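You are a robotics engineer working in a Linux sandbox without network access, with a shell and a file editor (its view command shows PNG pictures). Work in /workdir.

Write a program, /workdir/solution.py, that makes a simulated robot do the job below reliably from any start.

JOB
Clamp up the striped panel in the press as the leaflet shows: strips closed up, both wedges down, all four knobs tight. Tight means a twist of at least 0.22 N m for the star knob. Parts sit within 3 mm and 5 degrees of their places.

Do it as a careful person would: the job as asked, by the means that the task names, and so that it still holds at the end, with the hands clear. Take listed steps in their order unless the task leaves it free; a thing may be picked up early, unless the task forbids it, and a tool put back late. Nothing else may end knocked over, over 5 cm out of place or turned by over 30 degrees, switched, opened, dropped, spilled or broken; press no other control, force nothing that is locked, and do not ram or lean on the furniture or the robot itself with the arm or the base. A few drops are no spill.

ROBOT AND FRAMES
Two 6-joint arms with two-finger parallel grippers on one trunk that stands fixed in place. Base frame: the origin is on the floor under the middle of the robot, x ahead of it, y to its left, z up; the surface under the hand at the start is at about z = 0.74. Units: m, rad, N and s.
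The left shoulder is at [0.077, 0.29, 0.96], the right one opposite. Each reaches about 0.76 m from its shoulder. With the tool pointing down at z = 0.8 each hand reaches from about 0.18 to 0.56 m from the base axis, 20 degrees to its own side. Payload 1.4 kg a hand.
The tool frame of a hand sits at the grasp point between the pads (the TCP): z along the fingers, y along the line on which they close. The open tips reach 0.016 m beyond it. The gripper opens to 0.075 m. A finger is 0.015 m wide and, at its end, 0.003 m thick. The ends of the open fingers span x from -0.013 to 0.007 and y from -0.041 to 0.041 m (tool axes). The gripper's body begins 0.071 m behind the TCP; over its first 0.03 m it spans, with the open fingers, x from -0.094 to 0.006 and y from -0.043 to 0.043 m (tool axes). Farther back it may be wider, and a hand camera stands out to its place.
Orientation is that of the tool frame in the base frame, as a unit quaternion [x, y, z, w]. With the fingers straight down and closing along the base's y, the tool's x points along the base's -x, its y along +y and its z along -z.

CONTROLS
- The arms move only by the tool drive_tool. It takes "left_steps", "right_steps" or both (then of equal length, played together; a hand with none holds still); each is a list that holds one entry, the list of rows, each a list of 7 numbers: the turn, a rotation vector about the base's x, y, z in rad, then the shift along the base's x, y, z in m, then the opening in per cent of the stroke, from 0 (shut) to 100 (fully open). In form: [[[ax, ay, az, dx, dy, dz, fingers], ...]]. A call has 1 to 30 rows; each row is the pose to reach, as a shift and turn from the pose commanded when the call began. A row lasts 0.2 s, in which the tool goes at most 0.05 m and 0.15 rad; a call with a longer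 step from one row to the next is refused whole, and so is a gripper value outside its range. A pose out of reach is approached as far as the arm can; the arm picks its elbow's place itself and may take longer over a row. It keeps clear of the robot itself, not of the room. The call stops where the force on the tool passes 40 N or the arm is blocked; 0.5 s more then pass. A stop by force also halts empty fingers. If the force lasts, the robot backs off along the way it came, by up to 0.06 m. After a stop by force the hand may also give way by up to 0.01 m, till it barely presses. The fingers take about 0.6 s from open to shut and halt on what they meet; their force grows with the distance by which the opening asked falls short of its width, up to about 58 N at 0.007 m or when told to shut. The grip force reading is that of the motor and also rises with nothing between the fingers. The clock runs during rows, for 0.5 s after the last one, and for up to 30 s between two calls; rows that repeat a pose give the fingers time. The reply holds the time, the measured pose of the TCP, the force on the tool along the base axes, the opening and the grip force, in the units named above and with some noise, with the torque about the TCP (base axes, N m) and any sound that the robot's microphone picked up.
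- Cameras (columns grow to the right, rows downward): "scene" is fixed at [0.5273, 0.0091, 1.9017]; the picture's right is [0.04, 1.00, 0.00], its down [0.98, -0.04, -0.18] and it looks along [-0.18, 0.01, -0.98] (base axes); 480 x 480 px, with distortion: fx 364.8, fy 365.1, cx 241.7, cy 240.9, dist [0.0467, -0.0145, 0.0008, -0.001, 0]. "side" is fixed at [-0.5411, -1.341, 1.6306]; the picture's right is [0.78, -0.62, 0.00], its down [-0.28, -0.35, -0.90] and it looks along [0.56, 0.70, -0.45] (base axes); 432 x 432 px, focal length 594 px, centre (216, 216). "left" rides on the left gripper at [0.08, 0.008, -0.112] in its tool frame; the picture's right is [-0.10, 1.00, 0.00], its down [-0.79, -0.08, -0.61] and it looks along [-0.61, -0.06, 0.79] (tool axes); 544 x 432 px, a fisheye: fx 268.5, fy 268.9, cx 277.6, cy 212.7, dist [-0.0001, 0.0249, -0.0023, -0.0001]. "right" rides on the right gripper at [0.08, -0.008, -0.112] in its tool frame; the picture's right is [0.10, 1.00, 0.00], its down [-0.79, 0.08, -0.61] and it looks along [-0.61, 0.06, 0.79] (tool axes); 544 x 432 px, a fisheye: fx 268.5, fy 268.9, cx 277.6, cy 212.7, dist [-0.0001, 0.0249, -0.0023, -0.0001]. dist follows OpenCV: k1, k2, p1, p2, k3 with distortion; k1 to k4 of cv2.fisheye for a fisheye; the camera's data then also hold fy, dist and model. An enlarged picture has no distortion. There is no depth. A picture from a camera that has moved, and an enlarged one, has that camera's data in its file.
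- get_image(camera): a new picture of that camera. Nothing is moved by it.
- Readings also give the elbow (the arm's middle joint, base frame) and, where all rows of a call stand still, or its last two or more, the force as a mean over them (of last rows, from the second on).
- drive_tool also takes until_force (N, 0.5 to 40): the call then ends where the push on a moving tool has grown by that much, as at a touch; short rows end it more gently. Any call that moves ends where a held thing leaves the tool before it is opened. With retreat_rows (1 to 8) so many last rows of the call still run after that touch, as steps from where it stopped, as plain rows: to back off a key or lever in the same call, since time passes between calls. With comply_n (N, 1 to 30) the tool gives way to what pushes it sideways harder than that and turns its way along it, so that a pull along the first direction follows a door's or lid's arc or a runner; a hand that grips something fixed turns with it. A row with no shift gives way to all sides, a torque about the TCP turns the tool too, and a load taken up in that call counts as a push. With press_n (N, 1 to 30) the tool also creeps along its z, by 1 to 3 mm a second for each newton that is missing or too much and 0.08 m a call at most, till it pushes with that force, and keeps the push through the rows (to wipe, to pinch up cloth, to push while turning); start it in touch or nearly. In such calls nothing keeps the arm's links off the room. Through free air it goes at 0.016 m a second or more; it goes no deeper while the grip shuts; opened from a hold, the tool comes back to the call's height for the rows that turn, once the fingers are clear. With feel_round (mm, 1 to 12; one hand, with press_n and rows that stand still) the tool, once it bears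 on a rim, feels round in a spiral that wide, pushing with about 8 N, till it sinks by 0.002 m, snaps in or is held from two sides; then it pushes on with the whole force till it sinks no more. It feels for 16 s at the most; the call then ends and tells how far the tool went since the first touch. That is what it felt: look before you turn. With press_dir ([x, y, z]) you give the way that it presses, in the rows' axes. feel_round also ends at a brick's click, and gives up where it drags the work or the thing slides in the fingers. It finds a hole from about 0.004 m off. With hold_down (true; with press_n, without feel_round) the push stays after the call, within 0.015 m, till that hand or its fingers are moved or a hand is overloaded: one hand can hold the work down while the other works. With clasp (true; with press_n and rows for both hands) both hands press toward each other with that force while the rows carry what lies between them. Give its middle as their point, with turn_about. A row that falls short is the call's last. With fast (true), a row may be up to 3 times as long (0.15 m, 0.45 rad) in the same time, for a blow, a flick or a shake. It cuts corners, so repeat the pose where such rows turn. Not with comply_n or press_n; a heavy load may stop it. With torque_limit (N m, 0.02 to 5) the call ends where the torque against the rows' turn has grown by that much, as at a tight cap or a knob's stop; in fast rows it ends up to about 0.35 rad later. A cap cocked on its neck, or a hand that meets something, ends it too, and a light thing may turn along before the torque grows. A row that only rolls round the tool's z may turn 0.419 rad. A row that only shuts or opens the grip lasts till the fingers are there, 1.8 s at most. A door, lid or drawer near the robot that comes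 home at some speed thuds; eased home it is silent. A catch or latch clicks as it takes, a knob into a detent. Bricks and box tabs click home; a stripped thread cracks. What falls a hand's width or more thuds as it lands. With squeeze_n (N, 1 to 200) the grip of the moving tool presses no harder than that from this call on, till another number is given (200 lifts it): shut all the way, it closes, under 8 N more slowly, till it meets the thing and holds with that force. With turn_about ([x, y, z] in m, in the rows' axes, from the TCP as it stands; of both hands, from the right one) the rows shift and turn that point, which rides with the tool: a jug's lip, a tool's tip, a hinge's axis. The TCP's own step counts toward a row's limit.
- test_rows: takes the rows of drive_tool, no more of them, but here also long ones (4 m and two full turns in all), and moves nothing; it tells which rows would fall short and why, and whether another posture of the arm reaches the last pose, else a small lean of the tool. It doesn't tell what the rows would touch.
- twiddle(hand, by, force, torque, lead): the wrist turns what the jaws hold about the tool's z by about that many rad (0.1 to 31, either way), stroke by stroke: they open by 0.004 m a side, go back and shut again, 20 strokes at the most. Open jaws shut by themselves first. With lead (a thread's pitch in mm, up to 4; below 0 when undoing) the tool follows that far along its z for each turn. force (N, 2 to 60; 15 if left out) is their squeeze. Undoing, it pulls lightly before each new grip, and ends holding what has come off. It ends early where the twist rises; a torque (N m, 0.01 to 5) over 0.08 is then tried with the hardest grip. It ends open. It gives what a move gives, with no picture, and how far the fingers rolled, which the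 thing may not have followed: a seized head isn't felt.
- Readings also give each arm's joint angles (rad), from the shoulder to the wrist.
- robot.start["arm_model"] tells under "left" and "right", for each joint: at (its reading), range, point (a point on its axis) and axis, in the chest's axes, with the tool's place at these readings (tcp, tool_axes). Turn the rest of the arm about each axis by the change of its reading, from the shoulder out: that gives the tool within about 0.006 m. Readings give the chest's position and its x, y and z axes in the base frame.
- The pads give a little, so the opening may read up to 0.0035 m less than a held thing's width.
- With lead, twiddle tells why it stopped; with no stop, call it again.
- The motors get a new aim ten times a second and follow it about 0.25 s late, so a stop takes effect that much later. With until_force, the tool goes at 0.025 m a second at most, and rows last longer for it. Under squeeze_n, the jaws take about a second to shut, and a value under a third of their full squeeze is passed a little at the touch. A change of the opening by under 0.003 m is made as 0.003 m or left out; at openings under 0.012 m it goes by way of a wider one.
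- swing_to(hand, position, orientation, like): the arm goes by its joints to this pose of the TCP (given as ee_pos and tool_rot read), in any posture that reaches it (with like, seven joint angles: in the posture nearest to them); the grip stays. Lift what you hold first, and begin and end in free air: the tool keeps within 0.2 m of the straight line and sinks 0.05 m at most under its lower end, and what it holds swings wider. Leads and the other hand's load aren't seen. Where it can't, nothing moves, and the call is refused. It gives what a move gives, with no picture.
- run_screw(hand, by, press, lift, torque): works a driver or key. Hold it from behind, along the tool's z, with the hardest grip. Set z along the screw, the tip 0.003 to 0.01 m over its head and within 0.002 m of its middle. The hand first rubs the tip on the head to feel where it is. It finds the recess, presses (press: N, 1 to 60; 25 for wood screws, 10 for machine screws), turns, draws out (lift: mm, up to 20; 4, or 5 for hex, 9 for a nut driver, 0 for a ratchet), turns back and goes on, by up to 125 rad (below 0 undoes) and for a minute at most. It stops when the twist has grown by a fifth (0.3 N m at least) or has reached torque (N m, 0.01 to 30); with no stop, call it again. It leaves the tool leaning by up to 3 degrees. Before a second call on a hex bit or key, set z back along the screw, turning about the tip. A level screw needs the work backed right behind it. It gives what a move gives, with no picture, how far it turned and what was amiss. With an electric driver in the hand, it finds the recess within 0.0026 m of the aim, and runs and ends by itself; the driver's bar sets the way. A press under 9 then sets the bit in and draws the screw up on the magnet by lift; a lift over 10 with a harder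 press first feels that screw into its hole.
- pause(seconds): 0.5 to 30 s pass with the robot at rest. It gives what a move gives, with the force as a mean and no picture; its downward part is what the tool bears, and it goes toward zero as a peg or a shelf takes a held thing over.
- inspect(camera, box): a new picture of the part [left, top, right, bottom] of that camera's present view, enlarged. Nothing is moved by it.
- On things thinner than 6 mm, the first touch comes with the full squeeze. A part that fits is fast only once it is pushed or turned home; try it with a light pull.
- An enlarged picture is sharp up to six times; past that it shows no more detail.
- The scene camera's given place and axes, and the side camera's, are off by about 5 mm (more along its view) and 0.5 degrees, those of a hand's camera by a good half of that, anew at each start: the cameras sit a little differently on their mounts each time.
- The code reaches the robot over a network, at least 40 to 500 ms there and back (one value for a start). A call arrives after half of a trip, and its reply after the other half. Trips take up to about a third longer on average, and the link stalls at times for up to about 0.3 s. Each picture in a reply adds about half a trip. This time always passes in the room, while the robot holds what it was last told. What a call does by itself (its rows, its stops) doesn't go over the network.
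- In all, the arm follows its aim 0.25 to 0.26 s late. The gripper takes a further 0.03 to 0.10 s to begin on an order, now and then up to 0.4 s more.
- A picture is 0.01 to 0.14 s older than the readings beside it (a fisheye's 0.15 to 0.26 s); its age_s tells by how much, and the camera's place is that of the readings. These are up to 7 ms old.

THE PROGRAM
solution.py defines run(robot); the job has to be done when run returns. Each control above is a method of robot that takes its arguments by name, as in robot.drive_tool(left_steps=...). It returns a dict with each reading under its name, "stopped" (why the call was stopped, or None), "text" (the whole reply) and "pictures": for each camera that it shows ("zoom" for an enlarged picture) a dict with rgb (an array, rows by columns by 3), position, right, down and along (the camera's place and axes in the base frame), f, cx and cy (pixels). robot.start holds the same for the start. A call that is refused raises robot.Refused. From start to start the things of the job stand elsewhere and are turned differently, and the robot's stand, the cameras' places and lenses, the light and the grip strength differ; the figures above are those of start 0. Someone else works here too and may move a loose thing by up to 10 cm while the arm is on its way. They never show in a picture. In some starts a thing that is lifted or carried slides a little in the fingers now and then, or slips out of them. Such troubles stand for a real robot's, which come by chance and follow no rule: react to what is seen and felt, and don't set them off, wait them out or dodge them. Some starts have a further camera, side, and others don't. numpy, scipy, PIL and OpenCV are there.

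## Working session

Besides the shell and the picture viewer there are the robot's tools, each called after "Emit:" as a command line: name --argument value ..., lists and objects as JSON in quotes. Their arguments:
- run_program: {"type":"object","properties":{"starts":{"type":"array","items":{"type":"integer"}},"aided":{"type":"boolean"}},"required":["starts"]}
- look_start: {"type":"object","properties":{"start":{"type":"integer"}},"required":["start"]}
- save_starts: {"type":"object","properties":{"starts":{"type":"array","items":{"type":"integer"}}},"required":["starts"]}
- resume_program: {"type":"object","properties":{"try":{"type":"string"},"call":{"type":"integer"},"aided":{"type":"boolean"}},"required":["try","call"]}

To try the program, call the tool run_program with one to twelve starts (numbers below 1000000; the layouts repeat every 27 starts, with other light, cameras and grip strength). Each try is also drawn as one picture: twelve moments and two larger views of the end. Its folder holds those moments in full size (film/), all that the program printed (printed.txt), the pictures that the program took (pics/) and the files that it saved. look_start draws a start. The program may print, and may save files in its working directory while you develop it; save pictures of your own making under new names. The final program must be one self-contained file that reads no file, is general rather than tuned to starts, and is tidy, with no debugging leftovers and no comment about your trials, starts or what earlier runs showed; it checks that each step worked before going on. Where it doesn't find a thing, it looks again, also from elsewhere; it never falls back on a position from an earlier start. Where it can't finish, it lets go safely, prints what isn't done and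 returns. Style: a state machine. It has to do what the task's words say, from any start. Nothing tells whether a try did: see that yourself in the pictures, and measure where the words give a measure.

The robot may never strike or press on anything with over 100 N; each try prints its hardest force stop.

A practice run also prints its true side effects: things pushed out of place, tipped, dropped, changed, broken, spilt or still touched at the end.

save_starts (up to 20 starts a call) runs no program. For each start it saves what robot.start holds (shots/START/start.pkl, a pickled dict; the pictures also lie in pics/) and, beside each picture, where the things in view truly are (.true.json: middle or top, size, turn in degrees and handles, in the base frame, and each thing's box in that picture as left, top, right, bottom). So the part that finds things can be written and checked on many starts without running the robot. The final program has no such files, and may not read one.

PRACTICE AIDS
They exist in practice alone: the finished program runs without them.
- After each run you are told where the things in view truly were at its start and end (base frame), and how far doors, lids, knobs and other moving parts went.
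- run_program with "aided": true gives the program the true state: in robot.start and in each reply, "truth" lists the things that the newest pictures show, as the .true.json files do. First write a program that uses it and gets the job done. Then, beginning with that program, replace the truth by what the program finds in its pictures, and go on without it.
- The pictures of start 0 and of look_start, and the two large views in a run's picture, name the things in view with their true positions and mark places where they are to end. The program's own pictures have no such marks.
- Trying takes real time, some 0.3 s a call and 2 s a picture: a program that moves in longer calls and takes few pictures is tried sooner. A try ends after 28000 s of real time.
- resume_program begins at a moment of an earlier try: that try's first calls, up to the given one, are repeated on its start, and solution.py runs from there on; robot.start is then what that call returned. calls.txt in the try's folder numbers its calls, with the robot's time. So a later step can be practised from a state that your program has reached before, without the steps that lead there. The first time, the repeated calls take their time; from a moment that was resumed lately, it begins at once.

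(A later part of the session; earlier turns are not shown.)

```bash
cd /workdir && cat src/d_hand.py; grep -n "^329\|^33[0-2]\|^32[6-8]" runs/055_start291/calls.txt | cut -c1-300; grep -h "^CALL" runs/05[258]_*/notes.txt | cut -c1-170
```

```text
# ---------------------------------------------------------------- one arm

STROKE = 0.075
MOUNT = {"left": Pose((0.08, 0.008, -0.1117), rot([-0.4961, -0.5473, 1.6017])),
         "right": Pose((0.08, -0.008, -0.1113), rot([-0.5330, -0.4837, 1.4156]))}
PLAY = np.array([3.2, 1.0, 0.2, 0.6, 1.4, 1.0]) * 1e-3
FRICTION = np.array([4.5, 15.5, 9.0, 9.5, 9.7, 7.7]) * 1e-3
USUAL_LEAD = np.array([-FRICTION, FRICTION]) + [0, -0.0007, -0.0023, 0.0009, 0, 0]
STIFFNESS = np.array([80.0, 80.0, 80.0, 10.0, 10.0, 10.0])
STRETCHED = 0.75
FLEX = np.array([0, 0.83, 0.12, 6.9, 7.8, 0]) * 1e-3
# What the readings leave out: joint offsets, the base's and the tip's twist, a passing twist, the wrist's flex.
ERROR_MEAN = np.r_[0, 3, 3, 22, 0, 0, 6, 0, -2, 0, -15, 0, np.zeros(13)] * 1e-3
PASSING = np.r_[[0.5] * 3, [1.7] * 3] * 1e-3
ERROR_SPREAD = np.r_[np.r_[5, 7, 4, 35, 16, 30, 15, 13, 6, 7, 9, 12, 2.5, 2.5, 2.5, 6, 6, 6] * 1e-3, PASSING, 2.5e-3]

FINGER_OUTLINES = np.array([[[3.8, 0.1, 15.2], [-4.4, 0, 15.0], [-6.7, 0, 14.4], [-19.0, 0, 0.2], [-31.0, 0.7, -13.4]],
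                            [[3.8, 0.1, 15.2], [6.5, 1.5, 12.4], [6.4, 2.9, 5.2], [6.7, 6.4, -15.4], [8.8, 11.2, -29.7]]]) * 1e-3
FINGER_SECTIONS = np.array([[-6, 5, 2, 16], [-13, 7, 3, 8], [-33, 7, 6.5, -15], [-80, 10, 26, -68]]) * 1e-3
TRUNK = Shape([box(-0.1, 0.165, -0.436, 0.436, 0.795, 0.857)],
              solids=[post(SHOULDER_X, s * SHOULDER_Y, 0.06, 0.857, 1.0) for s in (-1, 1)], step=0.01)
# The room that the robot itself keeps free round a hand, whatever its opening.
BULK = Shape([box(-0.095, 0.010, -0.062, 0.062, -0.085, -0.042)], step=0.01, solids=[
    np.r_[box(-0.013, 0.007, -0.047, 0.047, 0.015, 0.016), box(-0.06, 0.01, -0.062, 0.062, -0.043, -0.042)],
    box(-0.085, -0.005, -0.045, 0.045, -0.21, -0.085), box(0.06, 0.103, -0.022, 0.022, -0.133, -0.1)])
_HANDS = {}


class Trouble(Exception):
    """A step did not go as planned."""


def hand_shape(width):
    """The gripper and its camera in the tool's frame, with the fingers' outlines as edges."""
    key = round(width, 4)
    if key not in _HANDS:
        solids = [box(-0.094, 0.010, -0.045, 0.045, -0.105, -0.066), box(-0.085, -0.005, -0.04, 0.04, -0.21, -0.105),
                  box(-0.0105, 0.0105, -0.027, 0.027, -0.023, -0.001) @ rot(0.657 * Y) + [0.08, 0, -0.1115]]
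        curves = []
        for s in (-1, 1):
            sections = [[[x, s * (key / 2 + y), z] for x in (x0, x1) for y in (0, thick)] for x0, x1, thick, z in FINGER_SECTIONS]
            solids += [np.array(sections[0] + sections[1] + sections[2]), np.array(sections[2] + sections[3])]
            for outline in (FINGER_OUTLINES + [0, key / 2, 0]) * [1, s, 1]:
                curves += [line_samples(a, b, 0.001) for a, b in zip(outline, outline[1:])]
        _HANDS[key] = shape = Shape(curves=curves, solids=solids)
        shape.skin = np.r_[shape.corners, shape.P[::5]]
    return _HANDS[key]


def gravity_torque(side, q):
    tool, points, axes = chain(side, q)
    centres = np.r_[(points[1:4] + points[2:5]) / 2, tool([[-0.044, 0, -0.09]])]
    carried = np.array([11.8, 9.8, 4.4, 9.8]) * (np.arange(6)[:, None] <= [1, 2, 3, 5])
    lever = carried @ centres - carried.sum(1)[:, None] * points
    return axes[:, 1] * lever[:, 0] - axes[:, 0] * lever[:, 1]


class Hand:
    """Moves one arm by its joints, and learns from its camera where the readings are wrong."""

    def __init__(self, robot, name):
        self.robot, self.name, self.side = robot, name, SIDE[name]
        self.mount, self.lens = MOUNT[name], View(robot.start["pictures"][name])
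        self.rest = Pose((0.08, 0.47 * self.side, 1.0), tool_axes(1.45 * self.side))
        self.errors, self.cov = ERROR_MEAN.copy(), np.diag(ERROR_SPREAD ** 2)
        self.lead = USUAL_LEAD
        self.q = np.delete(robot.start[name + "_joint angles"], 2)
        self._read(robot.start)
        self.aim, self.looked_at = self.motors.copy(), self.q
        self.opening, self.parked = STROKE, False
        self.held = self.grasp = self.slip = None

    def _read(self, reply):
        q = np.delete(reply[self.name + "_joint angles"], 2)
        told = Pose(reply[self.name + "_ee_pos"], Rotation.from_quat(reply[self.name + "_tool_rot"]).as_matrix())
        weight = np.r_[[5e3] * 3, [1e3] * 3]
        self.motors = q + np.linalg.lstsq(np.r_[jacobian(self.side, q) * weight[:, None], np.eye(6) * 2e3],
                                          np.r_[forward(self.side, q).twist_to(told) * weight, np.zeros(6)], rcond=None)[0]
        self.q = np.clip(self.q, self.motors - PLAY, self.motors + PLAY)
        self.width = reply[self.name + "_grip_width"]
        self.force, self.moment = np.array(reply[self.name + "_ft_force"]), np.array(reply[self.name + "_moment"])

    # ---- where the tool truly is

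    def _model(self, errors):
        base = Pose().nudged(errors[6:12], shoulder(self.side))
        return base, Pose.of(errors[12:18] + errors[18:24]), FLEX + np.eye(6)[3] * errors[24]

    def tool_at(self, q, errors=None):
        errors = self.errors if errors is None else errors
        base, tip, flex = self._model(errors)
        return base @ forward(self.side, q + errors[:6] + flex * gravity_torque(self.side, q)) @ tip

    @property
    def tool(self):
        return self.tool_at(self.q)

    def solve(self, pose, room=0.0):
        """The joint readings that bring the tool to this pose, or None."""
        base, tip, flex = self._model(self.errors)
        q = inverse(self.side, base.inv @ pose @ tip.inv)
        if q is not None:
            q = q - self.errors[:6]
            q = q - flex * gravity_torque(self.side, q)
        return q if joint_room(q) >= room else None

    def trunk_gap(self, q, held=None, grasp=None):
        """How near the hand, and what it holds, come to the robot's own trunk."""
        told = forward(self.side, q)
        bodies = [(BULK, told)] + ([(held.shape, told @ grasp)] if held else [])
        return min(gap_between(TRUNK, shape, pose, 0.02) for shape, pose in bodies)

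    def picture(self, zoom=None):
        if zoom is None:
            return View(self.robot.get_image(camera=self.name)["pictures"][self.name])
        return View(self.robot.inspect(camera=self.name, box=zoom)["pictures"]["zoom"])

    def box_round(self, point, size):
        """The part of the camera's view, so many pixels wide, that shows the point."""
        middle = np.clip(self.lens.pixels((self.tool @ self.mount).inv(point)), size / 2, self.lens.size - size / 2)
        return [int(a) for a in (*(middle - size / 2), *(middle + size / 2))]

    def camera_spread(self):
        """The camera's expected pose and the twists by which the errors may move it."""
        keep = np.exp(-np.linalg.norm(self.q - self.looked_at) / 0.4 - 0.1)
        fade = np.r_[np.ones(18), [keep] * 6, 1]
        self.errors, self.looked_at = self.errors * fade, self.q
        self.cov = self.cov * np.outer(fade, fade) + np.diag(np.r_[np.zeros(18), (1 - keep ** 2) * PASSING ** 2, 0])
        camera = self.tool @ self.mount
        return camera, np.array([camera.twist_to(self.tool_at(self.q, self.errors + 0.01 * e) @ self.mount) / 0.01
                                 for e in np.linalg.cholesky(self.cov).T]).T

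    def learn(self, match):
        root, own = np.linalg.cholesky(self.cov), match.own
        n = len(root)
        self.errors = self.errors + root @ match.z[own][:n]
        self.cov = root @ (match.cov[own, own][:n, :n] + 1e-4 * np.eye(n)) @ root.T

    def find_fingers(self):
        """Measure the camera's place on its mount from the fingers' outlines."""
        fingers = Item(hand_shape(self.width), Pose(), outline=True)
        match = Match([self.picture([180, 130, 376, 286])], MOUNT[self.name], loose(0.0025, 0.004), [fingers]).search(4, 2400)
        if fingers.agree > 0.6:
            self.mount = match.camera
        note("fingers", fingers.agree)  #D

    # ---- moving

    def settle(self):
        """Wait until the arm stands still."""
        for _ in range(5):
            before = forward(self.side, self.motors)
            self._read(self.robot.pause(seconds=0.5))
            if np.linalg.norm(forward(self.side, self.motors).p - before.p) < 0.0006:
                return
            note("  still moving", (forward(self.side, self.motors).p - before.p) * 1e3, self.q[2])  #D

    def park(self):
        if not self.parked:
            self.anchor(self.rest)
            self.parked = True

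    def anchor(self, told):
        """Swing to a pose of the readings, which also makes the commanded pose known again."""
        turn, aim = Rotation.from_matrix(told.R).as_quat(), inverse(self.side, told)
        try:
            self._read(self.robot.swing_to(hand=self.name, position=told.p.tolist(), orientation=turn.tolist(),
                                           like=np.insert(aim, 2, 0).tolist()))
        except self.robot.Refused as refusal:
            self.aim = self.motors.copy()
            raise Trouble(f"the {self.name} arm cannot swing: {refusal}")
        self.aim = aim

    def _drive(self, aims, **options):
        """Command these joint angles, one a row, with more rows wherever a step is too long."""
        poses = [forward(self.side, self.aim)]
        for a, b in zip([self.aim] + aims, aims):
            step = poses[-1].twist_to(forward(self.side, b))
            n = int(max(np.linalg.norm(step[:3]) / 0.043, np.linalg.norm(step[3:]) / 0.13)) + 1
            poses += [forward(self.side, a + (b - a) * (k + 1) / n) for k in range(n)]
        fingers = float(np.clip(100 * self.opening / STROKE, 0, 100))
        self.parked = False
        for first in range(0, len(poses) - 1, 30):
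            rows = [np.roll(poses[first].twist_to(pose), 3).tolist() + [fingers] for pose in poses[first + 1:first + 31]]
            reply = self.robot.drive_tool(**{self.name + "_steps": [rows]}, **options)
            self._read(reply)
            if reply["stopped"]:
                self.aim = self.motors.copy()
                raise Trouble(f"the {self.name} arm stopped: {reply['stopped']}")
            if "out of reach" in reply["text"]:
                self.anchor(poses[first:first + 31][-1])
        self.aim = aims[-1]
        if self.aim[2] < STRETCHED:
            self.settle()

    def _give(self, q, force):
        """How far the joints' aims must lie ahead for the tool to exert this force and moment."""
        force = np.array(force, float)
        if self.held:
            tool, weight = forward(self.side, q), self.held.weight * Z
            force += np.r_[weight, np.cross(tool.R @ self.grasp(self.held.shape.middle), weight)]
        return jacobian(self.side, q).T @ force / STIFFNESS

    def can_push(self, pose, force):
        q = self.solve(pose)
        if q is None:
            return False
        aim = q + self._give(q, force)
        return joint_room(aim) > -0.02 and self.trunk_gap(aim) > 0.005

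    def follow(self, path, force=np.zeros(6), ramp=None, learn=0.25, **options):
        """Run through joint angles, leading each joint by its play and friction, and end exerting the force."""
        last, motors, aims = self.q, self.motors, []
        lead = np.clip(self.aim - motors - self._give(last, np.zeros(6)), *self.lead)
        for k, q in enumerate(path):
            moves = np.abs(q - last) > 4e-4
            ahead = np.where(moves, q + PLAY * np.sign(q - last), motors)
            lead = np.clip(lead + 5 * (ahead - motors), *self.lead)
            last, motors = np.where(moves, q, last), ahead
            aims.append(motors + lead + self._give(q, force * min((k + 1) / (ramp or len(path)), 1)))
        self._drive(aims, **options)
        note("move", self.name, len(path), "dq", (self.q - path[-1]) * 1e3, "dp", (self.tool.p - self.tool_at(path[-1]).p) * 1e3, "F", self.force, self.moment, "w", self.width)  #D
        change = -learn * np.clip(self.motors - motors, -0.01, 0.01) * (self.lead == lead)
        self.lead = np.clip(self.lead + change, USUAL_LEAD - 0.006, USUAL_LEAD + 0.006)

    def line(self, start, poses, step, turn=0.08):
        """Joint angles along straight lines through the poses, or None if any is out of reach."""
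        path = []
        for a, b in zip([start] + list(poses), poses):
            twist = a.twist_to(b)
            n = int(max(np.linalg.norm(twist[:3]) / step, np.linalg.norm(twist[3:]) / turn)) + 1
            path += [self.solve(a.nudged(twist * (k + 1) / n), -0.04) for k in range(n)]
        return None if any(q is None for q in path) else path

    def move(self, *poses, step=0.008, **options):
        path = self.line(self.tool, poses, step)
        if path is None:
            raise Trouble(f"the {self.name} arm cannot reach")
        self.follow(path, **options)

    def arrive(self, pose, last):
        """Go on to the pose, allowing for the miss at the last one; near full stretch the arm follows loosely."""
        for _ in range(2):
            miss = self.tool.p - last.p
            last = pose.shifted(-miss * np.clip(np.linalg.norm(miss) / 0.002 - 0.6, 0, 0.8))
            self.move(last if self.solve(last, -0.04) is not None else pose, step=0.004)
            if np.linalg.norm(self.tool.p - pose.p) < 0.0025:
                return

    def set_opening(self, width):
        self.opening = min(width, STROKE)
        self._drive([self.aim])
326:326 575.9 s drive_tool
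327:327 577.1 s pause
328:328 578.3 s drive_tool
329:329 579.2 s pause
330:330 580.4 s pause
331:331 581.7 s pause
332:332 583.0 s pause
CALL 1077 drive_tool ["left hand out of reach, approached as far as the arm can: row 1 (row 1: the arm can't take that pose from this posture; short by 0.0 m and 0.052 ra
CALL 1095 drive_tool ["left hand out of reach, approached as far as the arm can: row 1 (row 1: the arm can't take that pose from this posture; short by 0.0 m and 0.052 ra
CALL 897 drive_tool ["right hand out of reach, approached as far as the arm can: row 1 (row 1: the arm can't take that pose from this posture; short by 0.0 m and 0.052 ra
CALL 902 drive_tool ["right hand out of reach, approached as far as the arm can: row 1 (row 1: the arm can't take that pose from this posture; short by 0.0 m and 0.052 ra
CALL 907 drive_tool ["right hand out of reach, approached as far as the arm can: row 1 (row 1: the arm can't take that pose from this posture; short by 0.0 m and 0.052 ra
CALL 916 drive_tool ["right hand out of reach, approached as far as the arm can: row 1 (row 1: the arm can't take that pose from this posture; short by 0.0 m and 0.052 ra
CALL 921 drive_tool ["right hand out of reach, approached as far as the arm can: row 1 (row 1: the arm can't take that pose from this posture; short by 0.0 m and 0.052 ra
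CALL 926 drive_tool ["right hand out of reach, approached as far as the arm can: row 1 (row 1: the arm can't take that pose from this posture; short by 0.0 m and 0.052 ra
CALL 931 drive_tool ["right hand out of reach, approached as far as the arm can: row 1 (row 1: the arm can't take that pose from this posture; short by 0.0 m and 0.052 ra
< truncated lines 271-401 >
...roached as far as the arm can: row 1 (row 1: the arm can't take that pose from this posture; short by 0.0 m and 0.07 rad)
CALL 892 drive_tool ["left hand out of reach, approached as far as the arm can: row 1 (row 1: the arm can't take that pose from this posture; short by 0.0 m and 0.07 rad)
CALL 897 drive_tool ["left hand out of reach, approached as far as the arm can: row 1 (row 1: the arm can't take that pose from this posture; short by 0.0 m and 0.052 rad
CALL 902 drive_tool ["left hand out of reach, approached as far as the arm can: row 1 (row 1: the arm can't take that pose from this posture; short by 0.0 m and 0.07 rad)
CALL 1064 drive_tool ["left hand out of reach, approached as far as the arm can: row 1 (row 1: the arm can't take that pose from this posture; short by 0.0 m and 0.07 rad
CALL 1072 drive_tool ["left hand out of reach, approached as far as the arm can: row 1 (row 1: the arm can't take that pose from this posture; short by 0.0 m and 0.07 rad
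CALL 1080 drive_tool ["left hand out of reach, approached as far as the arm can: row 1 (row 1: the arm can't take that pose from this posture; short by 0.0 m and 0.052 ra
CALL 851 drive_tool ["right hand out of reach, approached as far as the arm can: row 1 (row 1: the arm can't take that pose from this posture; short by 0.0 m and 0.052 ra
CALL 856 drive_tool ["right hand out of reach, approached as far as the arm can: row 1 (row 1: the arm can't take that pose from this posture; short by 0.0 m and 0.052 ra
CALL 861 drive_tool ["right hand out of reach, approached as far as the arm can: row 1 (row 1: the arm can't take that pose from this posture; short by 0.0 m and 0.052 ra
CALL 866 drive_tool ["right hand out of reach, approached as far as the arm can: row 1 (row 1: the arm can't take that pose from this posture; short by 0.0 m and 0.052 ra
CALL 871 drive_tool ["right hand out of reach, approached as far as the arm can: row 1 (row 1: the arm can't take that pose from this posture; short by 0.0 m and 0.052 ra
CALL 880 drive_tool ["right hand out of reach, approached as far as the arm can: row 1 (row 1: the arm can't take that pose from this posture; short by 0.0 m and 0.052 ra
CALL 889 drive_tool ["right hand out of reach, approached as far as the arm can: row 1 (row 1: the arm can't take that pose from this posture; short by 0.0 m and 0.052 ra
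CALL 894 drive_tool ["right hand out of reach, approached as far as the arm can: row 1 (row 1: the arm can't take that pose from this posture; short by 0.0 m and 0.052 ra
CALL 899 drive_tool ["right hand out of reach, approached as far as the arm can: row 1 (row 1: the arm can't take that pose from this posture; short by 0.0 m and 0.052 ra
CALL 904 drive_tool ["right hand out of reach, approached as far as the arm can: row 1 (row 1: the arm can't take that pose from this posture; short by 0.0 m and 0.052 ra
CALL 909 drive_tool ["right hand out of reach, approached as far as the arm can: row 1 (row 1: the arm can't take that pose from this posture; short by 0.0 m and 0.052 ra
CALL 914 drive_tool ["right hand out of reach, approached as far as the arm can: row 1 (row 1: the arm can't take that pose from this posture; short by 0.0 m and 0.052 ra
CALL 919 drive_tool ["right hand out of reach, approached as far as the arm can: row 1 (row 1: the arm can't take that pose from this posture; short by 0.0 m and 0.052 ra
CALL 924 drive_tool ["right hand out of reach, approached as far as the arm can: row 1 (row 1: the arm can't take that pose from this posture; short by 0.0 m and 0.052 ra
CALL 955 drive_tool ["right hand out of reach, approached as far as the arm can: row 1 (row 1: the arm can't take that pose from this posture; short by 0.0 m and 0.052 ra
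CALL 911 drive_tool ["right hand out of reach, approached as far as the arm can: row 1 (row 1: the arm can't take that pose from this posture; short by 0.0 m and 0.052 ra
CALL 924 drive_tool ["right hand out of reach, approached as far as the arm can: row 1 (row 1: the arm can't take that pose from this posture; short by 0.0 m and 0.052 ra
CALL 931 drive_tool ["right hand out of reach, approached as far as the arm can: row 1 (row 1: the arm can't take that pose from this posture; short by 0.0 m and 0.052 ra
CALL 938 drive_tool ["right hand out of reach, approached as far as the arm can: row 1 (row 1: the arm can't take that pose from this posture; short by 0.0 m and 0.052 ra
CALL 946 drive_tool ["right hand out of reach, approached as far as the arm can: row 1 (row 1: the arm can't take that pose from this posture; short by 0.0 m and 0.07 rad
CALL 953 drive_tool ["right hand out of reach, approached as far as the arm can: row 1 (row 1: the arm can't take that pose from this posture; short by 0.0 m and 0.052 ra
CALL 960 drive_tool ["right hand out of reach, approached as far as the arm can: row 1 (row 1: the arm can't take that pose from this posture; short by 0.0 m and 0.052 ra
CALL 968 drive_tool ["right hand out of reach, approached as far as the arm can: row 1 (row 1: the arm can't take that pose from this posture; short by 0.0 m and 0.052 ra
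CALL 976 drive_tool ["right hand out of reach, approached as far as the arm can: row 1 (row 1: the arm can't take that pose from this posture; short by 0.0 m and 0.052 ra
CALL 984 drive_tool ["right hand out of reach, approached as far as the arm can: row 1 (row 1: the arm can't take that pose from this posture; short by 0.0 m and 0.052 ra
CALL 992 drive_tool ["right hand out of reach, approached as far as the arm can: row 1 (row 1: the arm can't take that pose from this posture; short by 0.0 m and 0.052 ra
CALL 1000 drive_tool ["right hand out of reach, approached as far as the arm can: row 1 (row 1: the arm can't take that pose from this posture; short by 0.0 m and 0.07 ra
CALL 1007 drive_tool ["right hand out of reach, approached as far as the arm can: row 1 (row 1: the arm can't take that pose from this posture; short by 0.0 m and 0.052 r
CALL 1014 drive_tool ["right hand out of reach, approached as far as the arm can: row 1 (row 1: the arm can't take that pose from this posture; short by 0.0 m and 0.07 ra
CALL 1021 drive_tool ["right hand out of reach, approached as far as the arm can: row 1 (row 1: the arm can't take that pose from this posture; short by 0.0 m and 0.07 ra
CALL 1034 drive_tool ["right hand out of reach, approached as far as the arm can: row 1 (row 1: the arm can't take that pose from this posture; short by 0.0 m and 0.052 r
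CALL 1062 drive_tool ["right hand out of reach, approached as far as the arm can: row 1 (row 1: the arm can't take that pose from this posture; short by 0.0 m and 0.052 r
CALL 1071 drive_tool ["right hand out of reach, approached as far as the arm can: row 1 (row 1: the arm can't take that pose from this posture; short by 0.0 m and 0.052 r
CALL 1250 drive_tool ["left hand out of reach, approached as far as the arm can: row 1 (row 1: the arm can't take that pose from this posture; short by 0.0 m and 0.07 rad
CALL 1291 drive_tool ["left hand out of reach, approached as far as the arm can: row 1 (row 1: the arm can't take that pose from this posture; short by 0.0 m and 0.07 rad
CALL 144 drive_tool ['stopped in row 10 (right hand): the held thing left the tool; the commanded pose is now the measured one']
CALL 1037 drive_tool ["left hand out of reach, approached as far as the arm can: row 1 (row 1: the arm can't take that pose from this posture; short by 0.0 m and 0.052 ra
CALL 1042 drive_tool ["left hand out of reach, approached as far as the arm can: row 1 (row 1: the arm can't take that pose from this posture; short by 0.0 m and 0.052 ra
CALL 1047 drive_tool ["left hand out of reach, approached as far as the arm can: row 1 (row 1: the arm can't take that pose from this posture; short by 0.0 m and 0.07 rad
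CALL 1052 drive_tool ["left hand out of reach, approached as far as the arm can: row 1 (row 1: the arm can't take that pose from this posture; short by 0.0 m and 0.052 ra
CALL 1057 drive_tool ["left hand out of reach, approached as far as the arm can: row 1 (row 1: the arm can't take that pose from this posture; short by 0.0 m and 0.052 ra
CALL 1062 drive_tool ["left hand out of reach, approached as far as the arm can: row 1 (row 1: the arm can't take that pose from this posture; short by 0.0 m and 0.052 ra
CALL 1067 drive_tool ["left hand out of reach, approached as far as the arm can: row 1 (row 1: the arm can't take that pose from this posture; short by 0.0 m and 0.052 ra
CALL 1072 drive_tool ["left hand out of reach, approached as far as the arm can: row 1 (row 1: the arm can't take that pose from this posture; short by 0.0 m and 0.052 ra
CALL 1077 drive_tool ["left hand out of reach, approached as far as the arm can: row 1 (row 1: the arm can't take that pose from this posture; short by 0.0 m and 0.052 ra
CALL 1082 drive_tool ["left hand out of reach, approached as far as the arm can: row 1 (row 1: the arm can't take that pose from this posture; short by 0.0 m and 0.052 ra
CALL 1087 drive_tool ["left hand out of reach, approached as far as the arm can: row 1 (row 1: the arm can't take that pose from this posture; short by 0.0 m and 0.052 ra
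CALL 1092 drive_tool ["left hand out of reach, approached as far as the arm can: row 1 (row 1: the arm can't take that pose from this posture; short by 0.0 m and 0.052 ra
CALL 1097 drive_tool ["left hand out of reach, approached as far as the arm can: row 1 (row 1: the arm can't take that pose from this posture; short by 0.0 m and 0.052 ra
CALL 1106 drive_tool ["left hand out of reach, approached as far as the arm can: row 1 (row 1: the arm can't take that pose from this posture; short by 0.0 m and 0.052 ra
CALL 1111 drive_tool ["left hand out of reach, approached as far as the arm can: row 1 (row 1: the arm can't take that pose from this posture; short by 0.0 m and 0.052 ra
CALL 1116 drive_tool ["left hand out of reach, approached as far as the arm can: row 1 (row 1: the arm can't take that pose from this posture; short by 0.0 m and 0.052 ra
CALL 1132 drive_tool ["left hand out of reach, approached as far as the arm can: row 1 (row 1: the arm can't take that pose from this posture; short by 0.0 m and 0.052 ra
CALL 1137 drive_tool ["left hand out of reach, approached as far as the arm can: row 1 (row 1: the arm can't take that pose from this posture; short by 0.0 m and 0.07 rad
CALL 1142 drive_tool ["left hand out of reach, approached as far as the arm can: row 1 (row 1: the arm can't take that pose from this posture; short by 0.0 m and 0.07 rad
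CALL 1147 drive_tool ["left hand out of reach, approached as far as the arm can: row 1 (row 1: the arm can't take that pose from this posture; short by 0.0 m and 0.052 ra
CALL 1152 drive_tool ["left hand out of reach, approached as far as the arm can: row 1 (row 1: the arm can't take that pose from this posture; short by 0.0 m and 0.07 rad
CALL 1157 drive_tool ["left hand out of reach, approached as far as the arm can: row 1 (row 1: the arm can't take that pose from this posture; short by 0.0 m and 0.052 ra
CALL 1162 drive_tool ["left hand out of reach, approached as far as the arm can: row 1 (row 1: the arm can't take that pose from this posture; short by 0.0 m and 0.052 ra
CALL 1167 drive_tool ["left hand out of reach, approached as far as the arm can: row 1 (row 1: the arm can't take that pose from this posture; short by 0.0 m and 0.07 rad
CALL 1172 drive_tool ["left hand out of reach, approached as far as the arm can: row 1 (row 1: the arm can't take that pose from this posture; short by 0.0 m and 0.07 rad
CALL 1177 drive_tool ["left hand out of reach, approached as far as the arm can: row 1 (row 1: the arm can't take that pose from this posture; short by 0.0 m and 0.052 ra
CALL 1182 drive_tool ["left hand out of reach, approached as far as the arm can: row 1 (row 1: the arm can't take that pose from this posture; short by 0.0 m and 0.052 ra
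CALL 1187 drive_tool ["left hand out of reach, approached as far as the arm can: row 1 (row 1: the arm can't take that pose from this posture; short by 0.0 m and 0.052 ra
CALL 1192 drive_tool ["left hand out of reach, approached as far as the arm can: row 1 (row 1: the arm can't take that pose from this posture; short by 0.0 m and 0.07 rad
CALL 1197 drive_tool ["left hand out of reach, approached as far as the arm can: row 1 (row 1: the arm can't take that pose from this posture; short by 0.0 m and 0.07 rad
CALL 1202 drive_tool ["left hand out of reach, approached as far as the arm can: row 1 (row 1: the arm can't take that pose from this posture; short by 0.0 m and 0.052 ra
CALL 1207 drive_tool ["left hand out of reach, approached as far as the arm can: row 1 (row 1: the arm can't take that pose from this posture; short by 0.0 m and 0.07 rad
CALL 1212 drive_tool ["left hand out of reach, approached as far as the arm can: row 1 (row 1: the arm can't take that pose from this posture; short by 0.0 m and 0.07 rad
CALL 1217 drive_tool ["left hand out of reach, approached as far as the arm can: row 1 (row 1: the arm can't take that pose from this posture; short by 0.0 m and 0.07 rad
CALL 1226 drive_tool ["left hand out of reach, approached as far as the arm can: row 1 (row 1: the arm can't take that pose from this posture; short by 0.0 m and 0.07 rad
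CALL 1231 drive_tool ["left hand out of reach, approached as far as the arm can: row 1 (row 1: the arm can't take that pose from this posture; short by 0.0 m and 0.07 rad
CALL 1236 drive_tool ["left hand out of reach, approached as far as the arm can: row 1 (row 1: the arm can't take that pose from this posture; short by 0.0 m and 0.07 rad
CALL 1241 drive_tool ["left hand out of reach, approached as far as the arm can: row 1 (row 1: the arm can't take that pose from this posture; short by 0.0 m and 0.07 rad
CALL 1268 drive_tool ["left hand out of reach, approached as far as the arm can: row 1 (row 1: the arm can't take that pose from this posture; short by 0.0 m and 0.07 rad
CALL 1276 drive_tool ["left hand out of reach, approached as far as the arm can: row 1 (row 1: the arm can't take that pose from this posture; short by 0.0 m and 0.052 ra
CALL 1302 drive_tool ["left hand out of reach, approached as far as the arm can: row 1 (row 1: the arm can't take that pose from this posture; short by 0.0 m and 0.052 ra
CALL 1312 drive_tool ["left hand out of reach, approached as far as the arm can: row 1 (row 1: the arm can't take that pose from this posture; short by 0.0 m and 0.052 ra
CALL 435 drive_tool ['stopped in row 3 (right hand): the held thing left the tool; the commanded pose is now the measured one']
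CALL 916 drive_tool ["left hand out of reach, approached as far as the arm can: row 1 (row 1: the arm can't take that pose from this posture; short by 0.0 m and 0.07 rad)
CALL 925 drive_tool ["left hand out of reach, approached as far as the arm can: row 1 (row 1: the arm can't take that pose from this posture; short by 0.0 m and 0.07 rad)
```

```bash
cd /workdir && for d in runs/058_start*; do echo -n "$(basename $d):$(grep -c 'out of reach' $d/notes.txt) "; done; echo; d=$(grep -l "CALL 851 drive" runs/05[258]_*/notes.txt | head -1); echo $d; grep -n -B7 -A8 "CALL 856 drive" $d | cut -c1-420; sed -n 850,860p $(dirname $d)/calls.txt
```

```text
058_start300:25 058_start301:15 058_start302:0 058_start303:20 058_start304:0 058_start305:0 058_start306:0 058_start307:0 058_start308:42 058_start309:0 058_start310:0 058_start311:2 
runs/058_start301/notes.txt
946-move right 20 dq [ 2.5   2.71  0.76 -5.69  3.91  6.84] dp [-0.06  1.05 -1.67] F [-4.9 -0.8  0.2] [-0.01 -0.05 -0.04] w 0.0524
947-move right 19 dq [-1.62  0.14  5.67 -6.47 -5.05 -2.2 ] dp [ 0.09 -0.29 -1.87] F [-2.2 -3.4  1.8] [ 0.02 -0.07  0.12] w 0.0338
948-  twist 3.99 0.14 -0.01 [-2.2 -3.4  1.8]
949-CALL 851 drive_tool ["right hand out of reach, approached as far as the arm can: row 1 (row 1: the arm can't take that pose from this posture; short by 0.0 m and 0.052 rad)"]
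950-move right 20 dq [ 2.66  3.66 -7.13  6.12  7.28  3.42] dp [-0.18  0.55 -0.83] F [-6.1 -1.5  0. ] [-0.01 -0.04 -0.06] w 0.0517
951-move right 19 dq [ -1.67  10.15 -20.66  20.39  -2.98  12.19] dp [ 0.25 -0.25 -0.75] F [-4.5 -5.4  2.4] [ 0.19 -0.13  0.11] w 0.0338
952-  twist 6.0 0.15 0.0 [-4.5 -5.4  2.4]
953:CALL 856 drive_tool ["right hand out of reach, approached as far as the arm can: row 1 (row 1: the arm can't take that pose from this posture; short by 0.0 m and 0.052 rad)"]
954-move right 20 dq [ 1.16 -1.75  4.42 -1.28  3.98  1.64] dp [-0.63 -0.06 -0.7 ] F [-5.4 -0.6  0.5] [-0.03 -0.04  0.  ] w 0.0521
955-move right 19 dq [-1.44  3.44 -3.68  4.46 -4.91  3.23] dp [-0.12 -0.23 -1.49] F [-3.3 -5.5  2.8] [ 0.1  -0.02  0.05] w 0.0338
956-  twist 8.01 0.09 -0.06 [-3.3 -5.5  2.8]
957-CALL 861 drive_tool ["right hand out of reach, approached as far as the arm can: row 1 (row 1: the arm can't take that pose from this posture; short by 0.0 m and 0.052 rad)"]
958-move right 20 dq [ 2.46  1.99 -2.04  2.54  3.76  6.48] dp [-0.87  0.77 -0.98] F [-5.2 -1.2  0.1] [-0.02 -0.04 -0.03] w 0.0521
959-move right 19 dq [-2.29 -1.6   5.86 -4.94 -6.55 -1.98] dp [ 0.09 -0.5  -1.2 ] F [-4.  -3.9  2.1] [ 0.08  0.02 -0.02] w 0.0334
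960-  twist 10.0 0.01 -0.13 [-4.  -3.9  2.1]
961-CALL 866 drive_tool ["right hand out of reach, approached as far as the arm can: row 1 (row 1: the arm can't take that pose from this posture; short by 0.0 m and 0.052 rad)"]
850 1522.9 s drive_tool
851 1524.8 s drive_tool
852 1525.6 s swing_to
853 1530.5 s drive_tool
854 1532.0 s drive_tool
855 1536.8 s drive_tool
856 1538.7 s drive_tool
857 1539.5 s swing_to
858 1544.4 s drive_tool
859 1545.9 s drive_tool
860 1550.7 s drive_tool
```

```bash
cd /workdir && grep -n -B8 -A8 "CALL 329" runs/055_start291/notes.txt | cut -c1-330; cat src/b_kin.py | sed -n 1,200p | grep -n -i "def joint_room" -B12 -A10; grep -h "still moving" runs/05[258]_*/notes.txt | awk '{print $NF}' | sort -n | head -20 | tr '\n' ' '
```

```text
649-MISSING [] 
650-STATE SET_WEDGE 321 552.4
651-FETCH wedge right lean 0.45  cost 3.3977 0 [ 0.65 -0.31  0.74] 0.0 direct
652-move right 24 dq [ 0.18 -1.16  1.17 -3.01 -0.49 -0.76] dp [0.59 0.14 0.47] F [ 2.1 -0.4 -0.8] [0.02 0.03 0.05] w 0.0462
653-look right agree 0.9244 cam [-0.38 -0.1  -0.02  0.35  0.26 -0.02] [('wedge', 117, 0.94, 0.88)]
654-  pic 63
655-pick wedge seen off [ 6.3  -1.44  0.    0.    0.   12.08] 0.91
656-move right 5 dq [-0.34  5.31 -7.32 15.65 -2.17  1.27] dp [-2.8   0.28 -1.67] F [ 1.3 -0.2 -0.8] [-0.02  0.08 -0.03] w 0.0462
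657:CALL 329 pause ['stopped (right hand): the force on the tool passed its limit at 40 N (the readings are from after the stop); the commanded pose is now the measured one']
658-  still moving [-11.27   0.46 -18.53] 0.5027
659-  still moving [ 3.05 -0.04  1.52] 0.4926
660-  still moving [3.35 0.03 5.45] 0.4958
661-move right 2 dq [  0.    22.75  79.37 -29.15  -1.14   0.27] dp [-16.     0.68 -35.48] F [ 9.4 -0.7  1.1] [ 0.03  0.1  -0.01] w 0.0462
662-  still moving [ 1.05 -0.17  1.47] 0.5882
663-move right 10 dq [ -0.3   -9.48  85.58 -14.04  -1.27  -0.  ] dp [-15.88   0.46 -20.08] F [-3.   0.6 -0.9] [ 0.03 -0.02 -0.02] w 0.0462
664-gripped wedge 0.029 0.03 off [23.04 -1.27 10.81]
665-move right 3 dq [ -0.15 -11.79 104.65 -24.54  -0.05  -0.14] dp [-18.17   0.41 -23.08] F [-1.9  0.1  0. ] [-0.01 -0.09  0.  ] w 0.029
54-    forearm = np.linalg.norm(FOREARM)
55-    cosine = (out * out + up * up - UPPER_ARM ** 2 - forearm ** 2) / (2 * UPPER_ARM * forearm)
56-    if abs(cosine) > 1:
57-        return None
58-    bend = np.arccos(cosine)
59-    q2 = np.arctan2(out, up) - np.arctan2(forearm * np.sin(bend), UPPER_ARM + forearm * cosine)
60-    q3 = bend + np.arctan2(FOREARM[2], FOREARM[0])
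61-    roll = (R1 @ rot(pitch * Y) @ rot(sway * Z)).T @ flange
62-    return np.array([-side * swing, q2, q3, pitch - q2 - q3 + np.pi / 2, np.pi / 2 + side * sway,
63-                     -side * np.arctan2(roll[2, 1], roll[1, 1])])
64-
65-
66:def joint_room(q):
67-    """How far the posture is from the nearest joint limit; negative beyond it."""
68-    return -1.0 if q is None else min((q - JOINT_LOW).min(), (JOINT_HIGH - q).min())
0.4926 0.4958 0.5027 0.5253 0.5311 0.536 0.559 0.5882 0.6066 0.6102 0.6229 0.6303 0.6346 0.6436 0.6436 0.6484 0.651 0.6514 0.6559 0.6599 
```

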